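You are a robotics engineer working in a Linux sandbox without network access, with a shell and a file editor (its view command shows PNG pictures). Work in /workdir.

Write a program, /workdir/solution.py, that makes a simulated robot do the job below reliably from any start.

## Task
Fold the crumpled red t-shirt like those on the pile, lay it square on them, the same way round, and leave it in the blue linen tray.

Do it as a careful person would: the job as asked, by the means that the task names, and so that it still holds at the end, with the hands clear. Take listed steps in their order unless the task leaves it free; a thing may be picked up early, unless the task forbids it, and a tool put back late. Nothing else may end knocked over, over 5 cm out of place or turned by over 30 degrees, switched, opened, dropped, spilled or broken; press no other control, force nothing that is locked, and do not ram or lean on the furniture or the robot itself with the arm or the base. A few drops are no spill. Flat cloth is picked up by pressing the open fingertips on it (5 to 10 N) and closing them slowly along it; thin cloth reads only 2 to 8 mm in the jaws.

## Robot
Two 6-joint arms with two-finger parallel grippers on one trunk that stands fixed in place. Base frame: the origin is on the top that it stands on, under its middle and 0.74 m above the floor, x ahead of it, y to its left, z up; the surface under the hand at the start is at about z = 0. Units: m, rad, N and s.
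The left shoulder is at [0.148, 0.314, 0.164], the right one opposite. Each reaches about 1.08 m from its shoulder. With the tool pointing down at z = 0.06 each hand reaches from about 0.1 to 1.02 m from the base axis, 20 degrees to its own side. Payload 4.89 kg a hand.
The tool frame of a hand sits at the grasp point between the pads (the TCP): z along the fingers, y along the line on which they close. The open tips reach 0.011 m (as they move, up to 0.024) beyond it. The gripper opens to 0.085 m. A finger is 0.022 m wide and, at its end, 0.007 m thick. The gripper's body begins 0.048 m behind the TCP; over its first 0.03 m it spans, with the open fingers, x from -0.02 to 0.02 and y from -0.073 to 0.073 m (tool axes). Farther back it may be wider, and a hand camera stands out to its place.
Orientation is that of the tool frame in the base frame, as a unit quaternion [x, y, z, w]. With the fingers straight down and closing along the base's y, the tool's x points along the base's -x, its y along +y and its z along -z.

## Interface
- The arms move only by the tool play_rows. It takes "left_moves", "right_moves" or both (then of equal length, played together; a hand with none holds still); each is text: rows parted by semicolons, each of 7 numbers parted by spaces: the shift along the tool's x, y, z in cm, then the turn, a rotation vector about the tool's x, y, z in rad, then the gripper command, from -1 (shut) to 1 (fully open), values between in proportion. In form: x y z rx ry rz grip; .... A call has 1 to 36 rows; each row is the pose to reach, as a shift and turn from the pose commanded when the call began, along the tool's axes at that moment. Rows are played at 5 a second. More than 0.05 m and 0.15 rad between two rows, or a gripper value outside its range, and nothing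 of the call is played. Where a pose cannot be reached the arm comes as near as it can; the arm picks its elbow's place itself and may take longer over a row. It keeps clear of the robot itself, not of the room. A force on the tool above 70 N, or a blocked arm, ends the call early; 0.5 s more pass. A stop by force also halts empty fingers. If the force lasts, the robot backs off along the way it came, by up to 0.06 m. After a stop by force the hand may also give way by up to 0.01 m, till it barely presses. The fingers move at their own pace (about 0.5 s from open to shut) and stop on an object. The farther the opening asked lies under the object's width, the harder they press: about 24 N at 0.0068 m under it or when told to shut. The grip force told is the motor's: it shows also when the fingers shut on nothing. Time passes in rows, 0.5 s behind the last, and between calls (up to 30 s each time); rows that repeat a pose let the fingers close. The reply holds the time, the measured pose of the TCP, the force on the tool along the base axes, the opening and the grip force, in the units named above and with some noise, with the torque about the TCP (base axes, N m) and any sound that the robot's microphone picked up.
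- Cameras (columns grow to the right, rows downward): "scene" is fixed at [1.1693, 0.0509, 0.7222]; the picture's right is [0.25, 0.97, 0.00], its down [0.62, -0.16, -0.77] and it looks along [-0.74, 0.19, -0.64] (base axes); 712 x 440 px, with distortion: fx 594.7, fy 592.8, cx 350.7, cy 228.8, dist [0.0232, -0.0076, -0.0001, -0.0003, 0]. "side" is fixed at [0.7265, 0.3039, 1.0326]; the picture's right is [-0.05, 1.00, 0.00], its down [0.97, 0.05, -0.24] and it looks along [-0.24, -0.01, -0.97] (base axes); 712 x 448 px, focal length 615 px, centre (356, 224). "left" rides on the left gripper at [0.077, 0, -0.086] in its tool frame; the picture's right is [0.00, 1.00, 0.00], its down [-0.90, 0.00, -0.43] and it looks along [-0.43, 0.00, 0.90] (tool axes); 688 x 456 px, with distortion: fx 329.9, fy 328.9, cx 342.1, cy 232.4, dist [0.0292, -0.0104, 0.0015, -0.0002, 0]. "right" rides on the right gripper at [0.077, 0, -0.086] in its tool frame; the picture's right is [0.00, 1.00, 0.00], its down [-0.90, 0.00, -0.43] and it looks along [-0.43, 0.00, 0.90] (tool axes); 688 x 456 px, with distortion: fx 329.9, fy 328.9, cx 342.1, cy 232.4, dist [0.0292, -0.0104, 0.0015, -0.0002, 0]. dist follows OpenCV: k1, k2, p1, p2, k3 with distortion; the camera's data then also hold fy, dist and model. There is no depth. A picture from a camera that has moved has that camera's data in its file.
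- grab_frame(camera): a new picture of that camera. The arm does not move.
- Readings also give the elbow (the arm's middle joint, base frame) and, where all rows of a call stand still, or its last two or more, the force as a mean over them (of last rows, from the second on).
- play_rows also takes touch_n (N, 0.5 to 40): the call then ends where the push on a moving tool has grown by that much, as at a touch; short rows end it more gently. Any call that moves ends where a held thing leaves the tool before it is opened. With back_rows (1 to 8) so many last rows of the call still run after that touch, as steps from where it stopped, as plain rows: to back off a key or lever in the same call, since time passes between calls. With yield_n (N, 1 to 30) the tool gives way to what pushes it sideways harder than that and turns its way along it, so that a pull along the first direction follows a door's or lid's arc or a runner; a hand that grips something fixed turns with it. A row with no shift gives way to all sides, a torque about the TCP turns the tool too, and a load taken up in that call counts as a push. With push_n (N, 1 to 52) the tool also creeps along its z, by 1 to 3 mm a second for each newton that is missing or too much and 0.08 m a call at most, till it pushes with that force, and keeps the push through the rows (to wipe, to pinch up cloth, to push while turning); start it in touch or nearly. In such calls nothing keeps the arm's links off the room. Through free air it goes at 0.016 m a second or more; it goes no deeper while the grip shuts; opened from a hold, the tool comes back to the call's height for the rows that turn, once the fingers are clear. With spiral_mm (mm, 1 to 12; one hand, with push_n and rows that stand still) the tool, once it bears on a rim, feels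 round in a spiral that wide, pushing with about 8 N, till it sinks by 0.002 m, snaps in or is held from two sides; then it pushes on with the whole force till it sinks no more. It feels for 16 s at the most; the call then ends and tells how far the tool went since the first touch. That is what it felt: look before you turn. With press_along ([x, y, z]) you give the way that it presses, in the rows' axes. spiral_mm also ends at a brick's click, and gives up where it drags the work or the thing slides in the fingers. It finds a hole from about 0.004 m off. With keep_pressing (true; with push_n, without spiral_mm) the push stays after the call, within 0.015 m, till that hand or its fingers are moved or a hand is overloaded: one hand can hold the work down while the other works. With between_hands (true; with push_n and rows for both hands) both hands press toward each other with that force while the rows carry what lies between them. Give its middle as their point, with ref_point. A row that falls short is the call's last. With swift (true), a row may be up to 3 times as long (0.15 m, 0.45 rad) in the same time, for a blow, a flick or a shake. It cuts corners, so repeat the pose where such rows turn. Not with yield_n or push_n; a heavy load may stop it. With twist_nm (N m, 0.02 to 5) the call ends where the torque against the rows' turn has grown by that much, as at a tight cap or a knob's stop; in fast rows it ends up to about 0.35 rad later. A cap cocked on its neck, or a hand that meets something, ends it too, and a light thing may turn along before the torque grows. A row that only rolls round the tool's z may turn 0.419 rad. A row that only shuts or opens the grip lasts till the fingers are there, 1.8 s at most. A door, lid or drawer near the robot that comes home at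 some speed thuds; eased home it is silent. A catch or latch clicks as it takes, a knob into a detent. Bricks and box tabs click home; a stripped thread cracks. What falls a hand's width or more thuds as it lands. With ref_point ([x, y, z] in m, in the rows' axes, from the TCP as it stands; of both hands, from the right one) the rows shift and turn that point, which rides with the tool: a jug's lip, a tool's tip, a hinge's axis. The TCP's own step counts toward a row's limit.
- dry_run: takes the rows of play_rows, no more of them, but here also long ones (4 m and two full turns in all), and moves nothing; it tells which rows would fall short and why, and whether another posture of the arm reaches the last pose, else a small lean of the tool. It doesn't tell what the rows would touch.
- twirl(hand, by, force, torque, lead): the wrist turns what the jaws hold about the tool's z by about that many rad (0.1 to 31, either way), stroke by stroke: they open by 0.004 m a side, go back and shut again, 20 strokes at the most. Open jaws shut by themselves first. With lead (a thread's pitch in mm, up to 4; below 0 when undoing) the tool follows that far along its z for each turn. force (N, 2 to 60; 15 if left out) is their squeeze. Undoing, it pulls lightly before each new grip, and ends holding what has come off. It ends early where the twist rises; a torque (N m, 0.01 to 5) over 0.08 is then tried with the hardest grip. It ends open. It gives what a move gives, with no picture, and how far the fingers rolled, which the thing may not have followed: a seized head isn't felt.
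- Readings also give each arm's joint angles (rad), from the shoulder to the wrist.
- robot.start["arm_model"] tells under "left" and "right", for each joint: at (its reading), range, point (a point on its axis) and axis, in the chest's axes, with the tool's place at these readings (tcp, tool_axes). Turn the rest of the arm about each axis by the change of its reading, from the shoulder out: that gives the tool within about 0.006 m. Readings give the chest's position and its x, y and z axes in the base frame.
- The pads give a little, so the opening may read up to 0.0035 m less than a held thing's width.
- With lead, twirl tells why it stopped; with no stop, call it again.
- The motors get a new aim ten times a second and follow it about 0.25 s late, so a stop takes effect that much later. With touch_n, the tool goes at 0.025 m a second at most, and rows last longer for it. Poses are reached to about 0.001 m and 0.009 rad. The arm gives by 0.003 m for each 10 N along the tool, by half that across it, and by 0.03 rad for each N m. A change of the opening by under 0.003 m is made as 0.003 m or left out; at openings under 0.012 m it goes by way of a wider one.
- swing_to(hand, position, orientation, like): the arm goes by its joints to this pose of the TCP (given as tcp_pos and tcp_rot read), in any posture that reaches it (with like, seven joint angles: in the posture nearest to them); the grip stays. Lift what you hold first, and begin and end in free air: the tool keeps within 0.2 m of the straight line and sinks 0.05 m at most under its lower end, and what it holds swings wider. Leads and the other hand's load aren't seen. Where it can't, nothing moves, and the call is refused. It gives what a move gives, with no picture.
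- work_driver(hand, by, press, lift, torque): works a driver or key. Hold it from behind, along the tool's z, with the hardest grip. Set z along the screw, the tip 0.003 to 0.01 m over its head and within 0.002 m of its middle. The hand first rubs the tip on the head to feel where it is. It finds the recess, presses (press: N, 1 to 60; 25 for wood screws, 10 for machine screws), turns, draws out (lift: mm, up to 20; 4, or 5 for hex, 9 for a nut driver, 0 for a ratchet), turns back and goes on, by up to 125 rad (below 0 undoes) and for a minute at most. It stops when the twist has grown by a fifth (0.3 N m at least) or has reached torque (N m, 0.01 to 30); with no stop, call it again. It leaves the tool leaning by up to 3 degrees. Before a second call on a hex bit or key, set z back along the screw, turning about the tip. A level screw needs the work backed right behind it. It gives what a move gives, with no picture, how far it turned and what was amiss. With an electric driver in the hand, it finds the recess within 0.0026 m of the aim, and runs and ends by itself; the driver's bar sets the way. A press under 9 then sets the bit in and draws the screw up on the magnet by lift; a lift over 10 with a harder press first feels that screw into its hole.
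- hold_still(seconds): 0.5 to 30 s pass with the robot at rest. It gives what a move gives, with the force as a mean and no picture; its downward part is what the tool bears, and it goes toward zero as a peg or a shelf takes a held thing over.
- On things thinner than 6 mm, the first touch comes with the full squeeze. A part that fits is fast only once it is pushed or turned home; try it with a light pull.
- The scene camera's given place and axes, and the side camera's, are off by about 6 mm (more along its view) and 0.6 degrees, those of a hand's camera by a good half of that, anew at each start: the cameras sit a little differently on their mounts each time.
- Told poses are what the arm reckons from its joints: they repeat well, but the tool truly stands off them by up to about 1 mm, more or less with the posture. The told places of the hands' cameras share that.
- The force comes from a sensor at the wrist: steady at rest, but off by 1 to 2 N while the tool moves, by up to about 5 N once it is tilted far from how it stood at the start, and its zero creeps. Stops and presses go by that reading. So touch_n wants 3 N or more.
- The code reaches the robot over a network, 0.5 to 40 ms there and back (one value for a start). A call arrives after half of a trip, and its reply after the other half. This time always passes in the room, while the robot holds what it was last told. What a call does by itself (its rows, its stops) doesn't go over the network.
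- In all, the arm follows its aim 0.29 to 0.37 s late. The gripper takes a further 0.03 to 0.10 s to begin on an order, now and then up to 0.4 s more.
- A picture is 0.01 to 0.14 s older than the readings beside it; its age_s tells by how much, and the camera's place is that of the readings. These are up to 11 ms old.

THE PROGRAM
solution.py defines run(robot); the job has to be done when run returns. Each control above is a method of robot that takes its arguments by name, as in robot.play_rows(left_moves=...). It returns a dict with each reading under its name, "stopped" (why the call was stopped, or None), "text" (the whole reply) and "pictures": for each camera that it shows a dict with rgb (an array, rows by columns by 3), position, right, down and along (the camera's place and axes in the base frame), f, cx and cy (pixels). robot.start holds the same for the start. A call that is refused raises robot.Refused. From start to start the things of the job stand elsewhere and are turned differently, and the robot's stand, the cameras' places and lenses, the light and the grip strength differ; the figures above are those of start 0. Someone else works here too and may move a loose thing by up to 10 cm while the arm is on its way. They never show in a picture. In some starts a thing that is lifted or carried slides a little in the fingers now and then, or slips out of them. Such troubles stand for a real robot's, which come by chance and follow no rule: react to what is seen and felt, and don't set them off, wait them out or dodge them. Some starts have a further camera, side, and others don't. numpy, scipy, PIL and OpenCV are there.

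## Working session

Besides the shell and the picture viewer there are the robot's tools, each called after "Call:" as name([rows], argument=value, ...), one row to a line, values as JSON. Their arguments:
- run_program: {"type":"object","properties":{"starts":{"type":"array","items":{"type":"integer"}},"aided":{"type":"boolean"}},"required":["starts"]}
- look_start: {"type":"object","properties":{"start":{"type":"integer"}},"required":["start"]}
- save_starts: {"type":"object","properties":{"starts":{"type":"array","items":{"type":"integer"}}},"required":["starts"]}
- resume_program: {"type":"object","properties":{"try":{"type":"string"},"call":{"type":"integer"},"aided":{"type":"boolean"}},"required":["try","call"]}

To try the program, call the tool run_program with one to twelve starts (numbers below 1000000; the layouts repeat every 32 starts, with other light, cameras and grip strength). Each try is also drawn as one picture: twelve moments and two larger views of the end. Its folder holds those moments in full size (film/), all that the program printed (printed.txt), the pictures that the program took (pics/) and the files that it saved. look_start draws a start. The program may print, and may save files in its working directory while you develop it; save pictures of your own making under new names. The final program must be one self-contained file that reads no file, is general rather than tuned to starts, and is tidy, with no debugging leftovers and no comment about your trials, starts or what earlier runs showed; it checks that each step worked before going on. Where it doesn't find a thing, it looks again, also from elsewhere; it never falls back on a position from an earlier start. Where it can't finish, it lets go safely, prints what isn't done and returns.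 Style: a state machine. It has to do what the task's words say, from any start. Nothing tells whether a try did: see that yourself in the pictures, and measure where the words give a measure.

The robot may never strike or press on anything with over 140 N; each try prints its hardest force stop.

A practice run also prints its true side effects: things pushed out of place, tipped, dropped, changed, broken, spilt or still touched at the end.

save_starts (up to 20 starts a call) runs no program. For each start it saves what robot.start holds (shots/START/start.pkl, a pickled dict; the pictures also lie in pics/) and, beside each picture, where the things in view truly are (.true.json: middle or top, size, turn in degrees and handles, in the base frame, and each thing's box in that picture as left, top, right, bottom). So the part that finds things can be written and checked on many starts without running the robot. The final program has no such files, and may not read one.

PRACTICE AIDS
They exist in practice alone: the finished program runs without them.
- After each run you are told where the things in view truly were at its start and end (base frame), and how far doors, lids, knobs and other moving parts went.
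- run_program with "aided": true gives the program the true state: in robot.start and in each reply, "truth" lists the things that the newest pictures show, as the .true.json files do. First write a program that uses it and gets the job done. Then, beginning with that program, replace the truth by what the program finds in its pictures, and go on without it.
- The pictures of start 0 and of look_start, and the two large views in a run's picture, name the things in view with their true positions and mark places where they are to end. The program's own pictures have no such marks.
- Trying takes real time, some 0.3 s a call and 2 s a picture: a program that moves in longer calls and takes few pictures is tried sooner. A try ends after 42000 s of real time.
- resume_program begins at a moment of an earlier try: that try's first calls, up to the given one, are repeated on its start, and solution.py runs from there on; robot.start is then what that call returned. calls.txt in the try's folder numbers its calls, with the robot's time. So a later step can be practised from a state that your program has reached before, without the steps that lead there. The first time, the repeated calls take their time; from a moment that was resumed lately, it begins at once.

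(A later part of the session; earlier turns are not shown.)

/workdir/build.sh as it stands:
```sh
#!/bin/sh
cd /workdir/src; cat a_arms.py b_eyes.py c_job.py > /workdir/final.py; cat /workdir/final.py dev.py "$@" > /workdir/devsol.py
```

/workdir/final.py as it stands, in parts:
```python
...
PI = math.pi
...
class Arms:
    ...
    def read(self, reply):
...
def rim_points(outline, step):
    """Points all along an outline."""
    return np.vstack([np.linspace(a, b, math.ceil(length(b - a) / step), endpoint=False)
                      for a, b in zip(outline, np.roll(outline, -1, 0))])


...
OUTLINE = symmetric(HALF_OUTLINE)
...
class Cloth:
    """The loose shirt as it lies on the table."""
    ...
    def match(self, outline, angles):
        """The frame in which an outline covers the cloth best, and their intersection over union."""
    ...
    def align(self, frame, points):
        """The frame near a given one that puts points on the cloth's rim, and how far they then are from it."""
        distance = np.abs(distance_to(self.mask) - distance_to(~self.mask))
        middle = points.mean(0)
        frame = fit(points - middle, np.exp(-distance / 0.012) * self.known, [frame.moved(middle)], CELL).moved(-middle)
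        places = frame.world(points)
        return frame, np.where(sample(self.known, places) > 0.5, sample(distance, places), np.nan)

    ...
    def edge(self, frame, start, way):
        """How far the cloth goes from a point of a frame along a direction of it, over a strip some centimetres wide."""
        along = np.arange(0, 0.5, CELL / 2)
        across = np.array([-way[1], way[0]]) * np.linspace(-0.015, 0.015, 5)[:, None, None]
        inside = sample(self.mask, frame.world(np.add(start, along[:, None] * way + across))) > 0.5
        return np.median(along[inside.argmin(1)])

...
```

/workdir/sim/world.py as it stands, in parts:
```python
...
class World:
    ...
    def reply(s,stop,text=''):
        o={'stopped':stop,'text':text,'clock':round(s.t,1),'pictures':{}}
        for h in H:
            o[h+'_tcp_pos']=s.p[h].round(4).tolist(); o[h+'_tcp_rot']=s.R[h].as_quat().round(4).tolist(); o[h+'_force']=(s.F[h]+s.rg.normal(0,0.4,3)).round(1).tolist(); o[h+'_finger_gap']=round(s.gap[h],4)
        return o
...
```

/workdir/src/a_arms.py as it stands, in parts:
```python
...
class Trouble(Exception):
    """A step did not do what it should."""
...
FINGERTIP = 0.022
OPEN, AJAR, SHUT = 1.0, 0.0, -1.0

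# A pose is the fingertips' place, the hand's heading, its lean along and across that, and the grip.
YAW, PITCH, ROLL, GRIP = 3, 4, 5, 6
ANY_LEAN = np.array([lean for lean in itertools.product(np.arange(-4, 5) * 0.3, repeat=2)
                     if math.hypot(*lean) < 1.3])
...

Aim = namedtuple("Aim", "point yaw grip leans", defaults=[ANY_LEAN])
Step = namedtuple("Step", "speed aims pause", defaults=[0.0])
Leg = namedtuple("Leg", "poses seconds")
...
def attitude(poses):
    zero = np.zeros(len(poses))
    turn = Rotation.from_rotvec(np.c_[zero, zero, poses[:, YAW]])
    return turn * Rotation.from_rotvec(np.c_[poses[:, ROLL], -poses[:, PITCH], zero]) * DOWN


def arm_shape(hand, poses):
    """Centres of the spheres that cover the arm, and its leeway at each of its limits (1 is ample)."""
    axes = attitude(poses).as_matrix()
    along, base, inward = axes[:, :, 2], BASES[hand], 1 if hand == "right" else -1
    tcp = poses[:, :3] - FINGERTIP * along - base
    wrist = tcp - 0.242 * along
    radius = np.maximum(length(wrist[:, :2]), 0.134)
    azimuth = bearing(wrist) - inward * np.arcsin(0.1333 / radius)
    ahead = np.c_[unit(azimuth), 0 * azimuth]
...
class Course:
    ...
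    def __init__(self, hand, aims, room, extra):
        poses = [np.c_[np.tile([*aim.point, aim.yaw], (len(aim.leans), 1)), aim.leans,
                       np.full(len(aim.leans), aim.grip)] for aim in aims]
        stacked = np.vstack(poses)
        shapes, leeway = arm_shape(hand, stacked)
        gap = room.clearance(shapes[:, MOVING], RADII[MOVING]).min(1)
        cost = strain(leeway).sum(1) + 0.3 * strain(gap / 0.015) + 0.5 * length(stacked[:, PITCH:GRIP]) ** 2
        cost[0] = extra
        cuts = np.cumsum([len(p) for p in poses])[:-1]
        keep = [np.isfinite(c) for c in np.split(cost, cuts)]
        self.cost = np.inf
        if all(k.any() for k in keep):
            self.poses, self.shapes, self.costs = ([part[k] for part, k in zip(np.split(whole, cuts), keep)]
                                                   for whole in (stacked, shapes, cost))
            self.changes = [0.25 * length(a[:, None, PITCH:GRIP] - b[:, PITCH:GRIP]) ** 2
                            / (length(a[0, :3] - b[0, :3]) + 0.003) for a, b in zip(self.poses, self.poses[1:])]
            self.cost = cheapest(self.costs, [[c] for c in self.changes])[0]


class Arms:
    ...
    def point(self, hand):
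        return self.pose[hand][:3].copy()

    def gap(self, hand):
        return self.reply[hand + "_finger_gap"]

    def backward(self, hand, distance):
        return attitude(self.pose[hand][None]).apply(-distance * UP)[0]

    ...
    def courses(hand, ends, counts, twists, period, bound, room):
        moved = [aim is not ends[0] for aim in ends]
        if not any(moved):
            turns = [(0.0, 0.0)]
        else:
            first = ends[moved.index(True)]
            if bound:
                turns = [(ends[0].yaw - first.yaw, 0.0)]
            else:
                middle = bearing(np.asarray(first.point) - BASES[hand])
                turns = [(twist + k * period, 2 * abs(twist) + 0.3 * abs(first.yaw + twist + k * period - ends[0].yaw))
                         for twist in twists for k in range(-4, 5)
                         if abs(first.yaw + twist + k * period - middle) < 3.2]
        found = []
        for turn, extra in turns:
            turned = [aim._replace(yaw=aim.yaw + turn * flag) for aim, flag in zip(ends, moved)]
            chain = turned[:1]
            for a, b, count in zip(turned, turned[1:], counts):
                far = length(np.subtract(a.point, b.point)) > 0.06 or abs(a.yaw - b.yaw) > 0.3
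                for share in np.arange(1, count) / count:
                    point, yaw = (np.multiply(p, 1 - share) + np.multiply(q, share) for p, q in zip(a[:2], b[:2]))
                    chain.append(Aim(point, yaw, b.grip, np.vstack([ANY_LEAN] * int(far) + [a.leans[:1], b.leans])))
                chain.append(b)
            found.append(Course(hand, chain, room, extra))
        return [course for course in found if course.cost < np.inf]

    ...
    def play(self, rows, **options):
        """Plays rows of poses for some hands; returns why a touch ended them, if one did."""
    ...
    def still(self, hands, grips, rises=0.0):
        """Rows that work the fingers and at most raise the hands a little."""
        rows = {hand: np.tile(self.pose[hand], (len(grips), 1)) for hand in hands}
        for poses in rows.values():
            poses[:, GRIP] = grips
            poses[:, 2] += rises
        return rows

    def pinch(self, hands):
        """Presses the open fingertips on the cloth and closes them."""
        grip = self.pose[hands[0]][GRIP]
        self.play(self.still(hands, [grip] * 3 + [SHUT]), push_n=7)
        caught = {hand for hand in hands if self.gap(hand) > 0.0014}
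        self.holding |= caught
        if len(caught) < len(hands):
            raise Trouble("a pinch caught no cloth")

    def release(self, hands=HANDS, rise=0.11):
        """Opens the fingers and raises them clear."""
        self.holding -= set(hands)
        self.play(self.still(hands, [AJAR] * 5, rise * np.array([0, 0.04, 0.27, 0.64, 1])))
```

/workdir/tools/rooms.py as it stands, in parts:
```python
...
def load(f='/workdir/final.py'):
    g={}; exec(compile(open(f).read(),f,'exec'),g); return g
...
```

View /workdir/view/o.jpg

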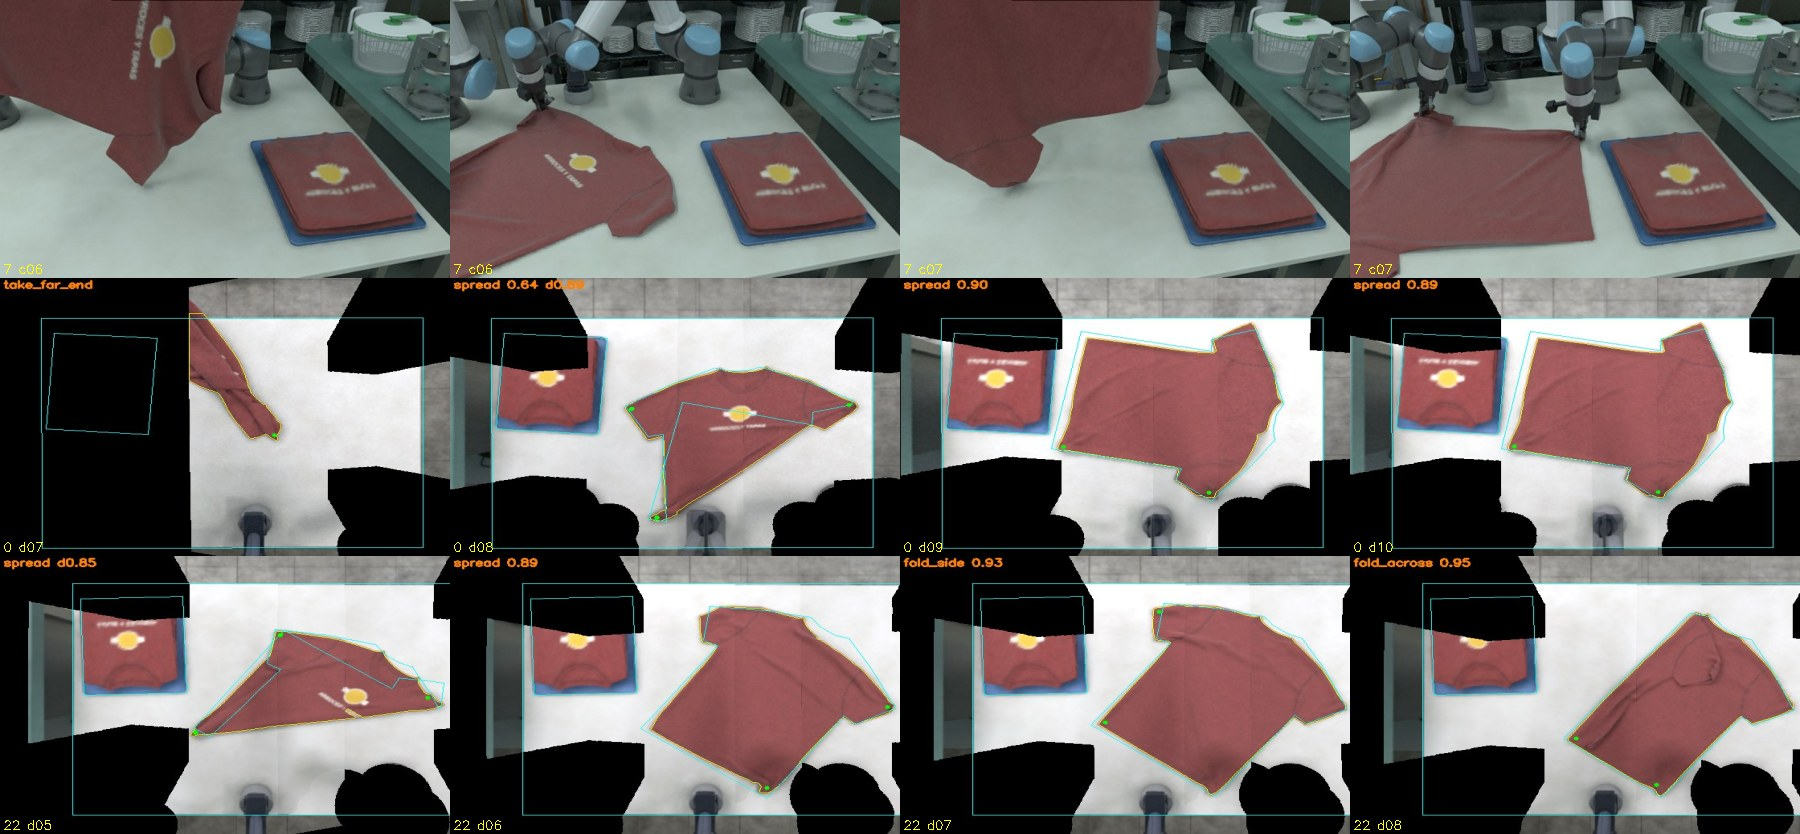

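View /workdir/runs/005_start0/film.png

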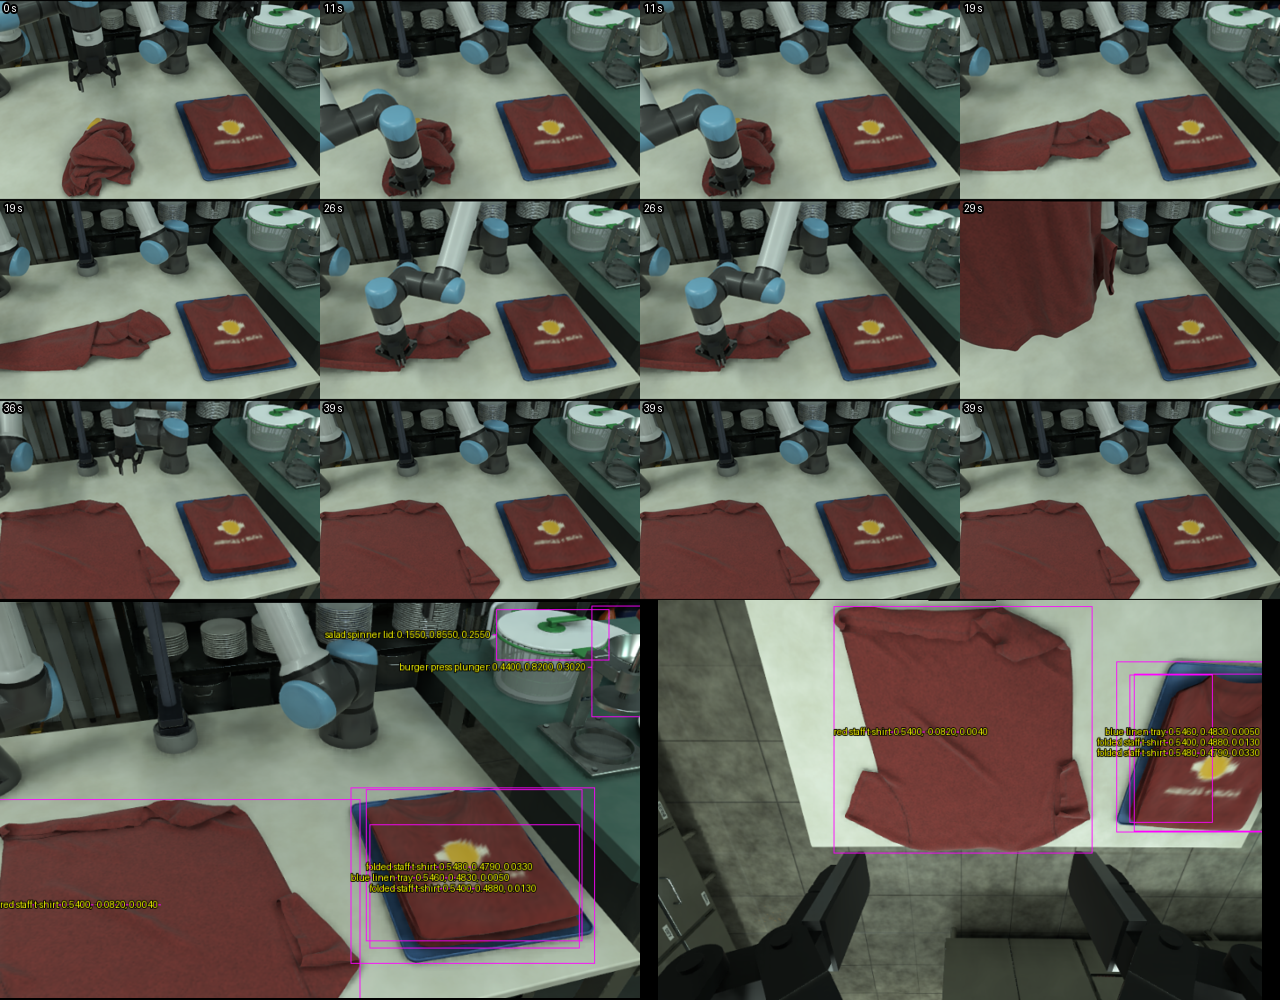

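```bash
cd /workdir; ./build.sh; cat > /tmp/flat.py <<'E'
import glob,pickle,sys
g={}; exec(open('/workdir/final.py').read(),g); globals().update(g)
R=rim_points(OUTLINE,0.05); B=R[(R[:,0]<0.37)|((R[:,0]>0.6)&(abs(R[:,1])<0.17))]
print(B.round(2).tolist())
seen=set()
for f in sorted(glob.glob('runs/00[789]*/s*.pkl')):
    S=pickle.load(open(f,'rb')); c=S.get('cloth')
    if not c or c['area']<0.24 or (f[:18],round(c['area'],4)) in seen: continue
    seen.add((f[:18],round(c['area'],4)))
    C=Cloth.__new__(Cloth); C.__dict__.update(c); C.evidence=1.0*C.mask-C.clear
    fr,iou=C.match(OUTLINE,np.arange(12)*PI/6)
    if iou<0.75: continue
    fr,d=C.align(fr,B); top=B[:,0]>0.6; hem=B[:,0]<0.01
    L=[round(C.edge(fr,(0.3,y),(1,0))+C.edge(fr,(0.3,y),(-1,0)),3) for y in (-.13,-.075,0,.075,.13)]
    W=[round(C.edge(fr,(x,0),(0,1))+C.edge(fr,(x,0),(0,-1)),3) for x in (.06,.2,.34)]
    print(f[5:],f'area {C.area:.3f} iou {iou:.2f} up {C.face_up}','top',(d[top]*1000).round(),'hem',np.nanmax(d[hem]*1000).round(),'side',np.nanmax(d[~top&~hem]*1000).round(),'L',np.array(L),'W',np.array(W))
E
python3 /tmp/flat.py
```

```text
[[0.0, 0.23], [0.05, 0.23], [0.09, 0.23], [0.14, 0.24], [0.18, 0.24], [0.23, 0.24], [0.27, 0.24], [0.32, 0.24], [0.36, 0.24], [0.62, 0.16], [0.63, 0.12], [0.65, 0.08], [0.63, 0.03], [0.63, 0.0], [0.63, -0.03], [0.65, -0.08], [0.63, -0.12], [0.62, -0.16], [0.36, -0.24], [0.32, -0.24], [0.27, -0.24], [0.23, -0.24], [0.18, -0.24], [0.14, -0.24], [0.09, -0.23], [0.05, -0.23], [0.0, -0.23], [0.0, -0.19], [0.0, -0.14], [0.0, -0.09], [0.0, -0.05], [0.0, 0.0], [0.0, 0.05], [0.0, 0.09], [0.0, 0.14], [0.0, 0.19]]
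008_start0/s070_spread.pkl area 0.314 iou 0.95 up False top [ 7. 10.  7.  8. 12. 12. 47. 42. 35.] hem 7.0 side 6.0 L [0.586 0.592 0.622 0.639 0.621] W [0.464 0.47  0.473]
008_start0/s076_spread.pkl area 0.313 iou 0.95 up False top [10. 12. 10. 11. 15. 16. 49. 44. 38.] hem 8.0 side 6.0 L [0.584 0.59  0.619 0.636 0.62 ] W [0.464 0.469 0.474]
008_start0/s088_spread.pkl area 0.292 iou 0.86 up False top [44. 61. 72. 35. 27. 31. 57. 42. 33.] hem 8.0 side 9.0 L [0.591 0.589 0.601 0.579 0.575] W [0.469 0.473 0.47 ]
008_start1/s057_fold_side.pkl area 0.313 iou 0.94 up False top [ 4.  2.  6.  8.  4.  2.  6.  9. 11.] hem 55.0 side 49.0 L [0.614 0.644 0.639 0.656 0.633] W [0.421 0.456 0.474]
008_start1/s070_measure.pkl area 0.245 iou 0.75 up False top [ 8.  2. 12.  9. 10.  9. 15.  3.  8.] hem 135.0 side 123.0 L [0.505 0.67  0.668 0.631 0.364] W [0.291 0.4   0.389]
008_start22/s045_spread.pkl area 0.315 iou 0.95 up False top [ 2.  5.  8. 18. 27. 33. 56. 47. 40.] hem 9.0 side 4.0 L [0.581 0.594 0.602 0.641 0.628] W [0.473 0.471 0.479]
008_start22/s057_fold_side.pkl area 0.329 iou 0.98 up False top [ 5.  3.  4.  3.  3.  9. 17. 13.  9.] hem 8.0 side 4.0 L [0.621 0.636 0.638 0.649 0.631] W [0.469 0.475 0.484]
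008_start22/s070_measure.pkl area 0.254 iou 0.81 up False top [ 7.  3.  9. 13. 14. 15.  2. 17. 33.] hem 65.0 side 97.0 L [0.651 0.659 0.641 0.617 0.588] W [0.402 0.44  0.376]
008_start7/s067_spread.pkl area 0.285 iou 0.86 up True top [63. 70. 76. 49. 39. 27. 11.  3.  7.] hem 99.0 side 79.0 L [0.63  0.636 0.591 0.585 0.554] W [0.386 0.426 0.465]
008_start7/s079_fold_side.pkl area 0.308 iou 0.93 up False top [ 6.  2.  6.  3.  5.  5. 22. 31. 38.] hem 46.0 side 44.0 L [0.591 0.625 0.629 0.651 0.631] W [0.426 0.449 0.465]
009_start2/s093_measure.pkl area 0.261 iou 0.80 up False top [ 4.  2. 15.  5.  5.  7.  8. 14. 34.] hem 80.0 side 82.0 L [0.654 0.646 0.653 0.617 0.595] W [0.41  0.449 0.395]
009_start21/s054_spread.pkl area 0.279 iou 0.83 up False top [13. 10.  3.  7.  5.  5.  4. 14. 17.] hem 158.0 side 124.0 L [0.614 0.612 0.571 0.549 0.495] W [0.    0.446 0.46 ]
```

```bash
cd /workdir; cp -r src src_v2; python3 - <<'E'
import re
p='src/a_arms.py'; s=open(p).read()
def rep(a,b):
    global s
    assert s.count(a)==1,a; s=s.replace(a,b)
rep('''OPEN, AJAR, SHUT = 1.0, 0.0, -1.0
''','''OPEN, WIDE, AJAR, NARROW, SHUT = 1.0, 0.4, 0.0, -0.45, -1.0
''')
rep('''Aim = namedtuple("Aim", "point yaw grip leans", defaults=[ANY_LEAN])
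''','''# An aim that rests has its lowest fingertip at the point's height, however the hand leans.
Aim = namedtuple("Aim", "point yaw grip leans rests", defaults=[ANY_LEAN, False])
''')
rep('''def arm_shape(hand, poses):''','''def fingertips(poses):
    """The two outer corners at the end of each finger, for each pose."""
    half = 0.007 + 0.02125 * (poses[:, GRIP] + 1)
    ahead = np.interp(poses[:, GRIP], [-1, 0, 0.4, 0.65, 1], [0.024, 0.022, 0.0186, 0.0158, 0.011]) - FINGERTIP
    corners = np.stack([np.c_[x + 0 * half, y * half, ahead] for y in (1, -1) for x in (0.011, -0.011)], 1)
    return poses[:, None, :3] + corners @ attitude(poses).as_matrix().transpose(0, 2, 1)


def aimed(aim):
    """The poses that serve an aim, one for each of its leans."""
    count = len(aim.leans)
    poses = np.c_[np.tile([*aim.point, aim.yaw], (count, 1)), aim.leans, np.full(count, aim.grip)]
    if aim.rests:
        poses[:, 2] += aim.point[2] - fingertips(poses)[..., 2].min(1)
    return poses


def arm_shape(hand, poses):''')
rep('''        poses = [np.c_[np.tile([*aim.point, aim.yaw], (len(aim.leans), 1)), aim.leans,
                       np.full(len(aim.leans), aim.grip)] for aim in aims]
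''','''        poses = [aimed(aim) for aim in aims]
''')
rep('''            turned = [aim._replace(yaw=aim.yaw + turn * flag) for aim, flag in zip(ends, moved)]
''','''            turned = [aim._replace(yaw=aim.yaw + turn, leans=aim.leans * (-1) ** round(turn / PI)) if flag else aim
                      for aim, flag in zip(ends, moved)]
''')
rep('''    def backward(self, hand, distance):''','''    def lowest(self, hand):
        return fingertips(self.pose[hand][None])[0, :, 2].min()

    def backward(self, hand, distance):''')
a=s.index('    def pinch(self, hands):'); b=s.index('    def release(')
s=s[:a]+'''    def closing(self, hand, press):
        """Rows that shut a resting hand while its lowest fingertip goes on pressing.

        Where the fingers stand at different heights, the upper one keeps its place and the lower one sweeps up to it.
        """
        grips = np.r_[np.linspace(self.pose[hand][GRIP], -0.6, 4 + int(self.pose[hand][GRIP] > 0.2) * 2), SHUT, SHUT]
        poses = self.still([hand], grips)[hand]
        tips = fingertips(poses)
        upper = tips[:, tips[0, :, 2].argmax()]
        if np.ptp(tips[0, ::2, 2]) > 0.01:
            poses[:, :2] += upper[0, :2] - upper[:, :2]
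            poses[1:-1, GRIP] = grips[:-2]
        lowest = tips[..., 2].min(1)
        poses[:, 2] += lowest[0] - lowest + np.clip(0.0003 * (self.reply[hand + "_force"][2] - press), -0.002, 0.01)
        return poses

    def pinch(self, hands, press=7):
        """Closes fingers that rest on the cloth; those that catch nothing try again, feeling for the pressure."""
        self.play({hand: self.closing(hand, press) for hand in hands})
        for again in (True, False):
            self.holding |= {hand for hand in hands if self.gap(hand) > 0.0014}
            hands = [hand for hand in hands if hand not in self.holding]
            if not hands:
                return
            if again:
                self.play(self.still(hands, [AJAR] * 3, [0.008, 0.008, 0]))
                self.play(self.still(hands, [AJAR] * 3 + [SHUT]), push_n=7)
        raise Trouble("a pinch caught no cloth")

'''+s[b:]
open(p,'w').write(s)
E
grep -h "edge from \[0.45" runs/00[89]*/log.txt; grep -h -B1 "push_n" runs/009_start{2,12,21}/log.txt | cut -c1-170 | head -70
```

```text
 5071s t=157.7 #73   edge from [0.45, -0.1] way (-1, 0): 0.134
 5071s t=157.7 #73   edge from [0.45, 0.1] way (-1, 0): 0.139
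 4470s t=161.0 #73   edge from [0.45, 0.1] way (-1, 0): 0.141
 4470s t=161.0 #73   edge from [0.45, -0.1] way (-1, 0): 0.147
 6550s t=205.4 #95   edge from [0.45, 0.1] way (-1, 0): 0.139
 6550s t=205.4 #95   edge from [0.45, -0.1] way (-1, 0): 0.146
 3150s t=106.1 #50   edge from [0.45, -0.1] way (-1, 0): 0.161
 3150s t=106.1 #50   edge from [0.45, 0.1] way (-1, 0): 0.156
 5615s t=195.4 #96   edge from [0.45, 0.1] way (-1, 0): 0.158
 5615s t=195.4 #96   edge from [0.45, -0.1] way (-1, 0): 0.171
 4203s t=147.4 #72   edge from [0.45, -0.1] way (-1, 0): 0.154
 4203s t=147.4 #72   edge from [0.45, 0.1] way (-1, 0): 0.158
 4097s t=145.6 #72   edge from [0.45, -0.1] way (-1, 0): 0.155
 4097s t=145.6 #72   edge from [0.45, 0.1] way (-1, 0): 0.152
   65s t= 10.4 #9   play  | [0.744, 0.065, 0.028] F[-0.3, 0.3, 0.5] g0.0424 | [0.4, -0.421, 0.444] F[0.1, 0.4, 0.0] g0.0852
  157s t= 12.9 #10   play push_n | [0.744, 0.065, 0.028] F[0.0, 0.9, 7.5] g0.0052 | [0.4, -0.421, 0.444] F[0.1, 0.3, 0.0] g0.0852
--
  600s t= 27.3 #18   play  | [0.901, 0.244, 0.292] F[-0.5, 1.1, 0.3] g0.0044 | [0.516, -0.012, 0.026] F[0.2, 0.3, 0.7] g0.0424
  695s t= 30.2 #20   play push_n | [0.901, 0.244, 0.292] F[-0.7, 1.2, 0.4] g0.0044 | [0.516, -0.011, 0.026] F[0.8, 0.9, 7.0] g0.0032
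--
 1423s t= 49.9 #30   play  | [0.414, -0.033, 0.025] F[0.7, 0.7, 1.3] g0.0432 | [0.747, -0.506, 0.293] F[-0.2, -0.6, -0.4] g0.0032
 1615s t= 53.2 #32   play push_n | [0.415, -0.034, 0.027] F[-1.3, -0.2, 7.0] g0.0036 | [0.747, -0.506, 0.293] F[0.1, -0.4, -0.5] g0.0032
--
 2364s t= 80.8 #45   play  | [0.376, 0.248, 0.026] F[0.2, 0.6, -0.6] g0.0444 | [0.772, 0.024, 0.026] F[0.1, -0.3, 2.7] g0.0416
 2446s t= 83.0 #46   play push_n | [0.377, 0.247, 0.024] F[-1.0, -2.1, 6.5] g0.0036 | [0.772, 0.023, 0.028] F[0.5, -0.3, 6.2] g0.0032
--
 3055s t=104.5 #55   play  | [0.764, 0.004, 0.025] F[-1.1, 0.6, 2.8] g0.0424 | [0.399, -0.42, 0.448] F[-0.3, -0.2, 0.2] g0.0852
 3174s t=107.2 #56   play push_n | [0.764, 0.004, 0.027] F[-0.2, 1.0, 7.1] g0.0048 | [0.399, -0.42, 0.448] F[-0.4, -0.2, 0.4] g0.0852
--
 3730s t=123.4 #64   play  | [0.901, 0.244, 0.292] F[-0.9, 0.9, 0.3] g0.0044 | [0.389, 0.036, 0.027] F[0.3, -0.3, 5.6] g0.0424
 3969s t=129.7 #66   play push_n | [0.901, 0.244, 0.292] F[-0.8, 0.3, 0.3] g0.0044 | [0.389, 0.036, 0.029] F[-0.9, 0.7, 5.8] g0.006
--
 4521s t=155.4 #79   play  | [0.307, 0.246, 0.026] F[-1.0, 0.1, 1.5] g0.0428 | [0.72, 0.028, 0.027] F[0.5, 0.3, 0.7] g0.0424
 4675s t=157.8 #80   play push_n | [0.307, 0.247, 0.028] F[-0.6, 0.0, 2.5] g0.0024 | [0.721, 0.028, 0.026] F[-0.8, -0.6, 8.0] g0.0032
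--
 5239s t=181.2 #89   play  | [0.632, 0.259, 0.025] F[-0.4, 1.0, 0.9] g0.0424 | [0.8, -0.019, 0.026] F[-0.2, 0.6, 3.7] g0.0432
 5433s t=187.6 #90   play push_n | [0.633, 0.258, 0.026] F[-1.7, 0.4, 6.9] g0.004 | [0.801, -0.019, 0.028] F[-0.6, 0.3, 7.6] g0.006
--
   67s t= 10.7 #9   play  | [0.761, 0.01, 0.027] F[-1.1, 0.7, 3.5] g0.0424 | [0.4, -0.421, 0.444] F[1.1, -0.1, -1.1] g0.0853
  303s t= 17.0 #10   play push_n | [0.761, 0.01, 0.028] F[-1.5, -0.9, 6.2] g0.0063 | [0.4, -0.421, 0.444] F[1.0, 0.0, -0.7] g0.0853
--
  829s t= 32.9 #18   play  | [0.902, 0.243, 0.291] F[-0.9, 0.6, -1.0] g0.0048 | [0.482, -0.024, 0.025] F[0.5, 0.1, 1.6] g0.0428
 1063s t= 39.2 #20   play push_n | [0.902, 0.243, 0.291] F[-1.0, 0.1, -0.9] g0.0048 | [0.483, -0.024, 0.026] F[0.1, -0.4, 6.9] g0.0053
--
 1858s t= 66.8 #33   play  | [0.311, 0.242, 0.026] F[-1.8, -0.9, 8.7] g0.0441 | [0.74, 0.117, 0.026] F[0.2, 0.2, 1.6] g0.0424
 2120s t= 73.1 #34   play push_n | [0.312, 0.242, 0.029] F[-2.1, 0.5, 7.7] g0.0036 | [0.741, 0.117, 0.028] F[-0.7, -1.1, 7.1] g0.004
--
 2694s t= 93.2 #43   play  | [0.395, 0.246, 0.026] F[-1.2, 0.5, 5.2] g0.0428 | [0.669, 0.204, 0.026] F[1.0, 0.5, 3.1] g0.0424
 2948s t= 99.4 #44   play push_n | [0.396, 0.247, 0.029] F[-0.6, -1.6, 6.1] g0.0071 | [0.669, 0.203, 0.028] F[1.3, -0.7, 7.0] g0.004
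--
   67s t= 10.4 #9   play  | [0.769, -0.028, 0.028] F[-0.4, 0.3, 2.2] g0.0428 | [0.4, -0.42, 0.444] F[1.0, -0.1, 1.4] g0.0852
  280s t= 16.7 #10   play push_n | [0.769, -0.028, 0.029] F[1.1, -0.1, 6.4] g0.0064 | [0.4, -0.42, 0.445] F[0.8, -0.1, 1.5] g0.0852
--
  696s t= 30.7 #18   play  | [0.899, 0.117, 0.29] F[-1.0, -0.6, -0.6] g0.004 | [0.472, -0.016, 0.026] F[0.1, -0.3, 1.9] g0.0428
  794s t= 33.4 #20   play push_n | [0.899, 0.117, 0.29] F[-0.9, -0.7, -0.4] g0.004 | [0.473, -0.016, 0.027] F[-0.4, -0.9, 7.7] g0.004
--
 1552s t= 53.0 #30   play  | [0.448, -0.066, 0.026] F[-1.1, 0.2, 4.6] g0.0432 | [0.668, -0.578, 0.294] F[-0.4, -0.4, -0.3] g0.0036
 1878s t= 59.3 #32   play push_n | [0.448, -0.066, 0.028] F[0.8, 0.0, 7.6] g0.0076 | [0.668, -0.578, 0.294] F[-0.6, -0.6, -0.2] g0.0036
--
 2535s t= 84.3 #45   play  | [0.62, -0.049, 0.026] F[-0.9, 0.2, 0.0] g0.0424 | [0.382, -0.51, 0.028] F[-0.6, 0.8, 15.5] g0.044
 2789s t= 90.5 #46   play push_n | [0.62, -0.049, 0.026] F[-2.2, 0.9, 8.3] g0.0032 | [0.382, -0.508, 0.03] F[-0.2, -0.9, 8.3] g0.0064
--
 3248s t=111.9 #55   play  | [0.096, -0.144, 0.025] F[-1.0, 0.5, 2.0] g0.0432 | [0.438, -0.529, 0.026] F[-0.6, -0.1, 6.0] g0.0424
 3332s t=114.0 #56   play push_n | [0.097, -0.144, 0.026] F[0.5, 0.5, 7.4] g0.0032 | [0.439, -0.529, 0.028] F[0.7, -1.1, 8.1] g0.0052
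--
 3795s t=133.9 #65   play  | [0.089, -0.096, 0.027] F[-0.9, -1.1, 10.5] g0.044 | [0.324, 0.128, 0.026] F[0.3, -2.3, 13.1] g0.0432
 4013s t=140.2 #66   play push_n | [0.09, -0.095, 0.03] F[-0.1, 0.6, 7.5] g0.006 | [0.326, 0.13, 0.028] F[1.8, -1.9, 8.6] g0.0056
```

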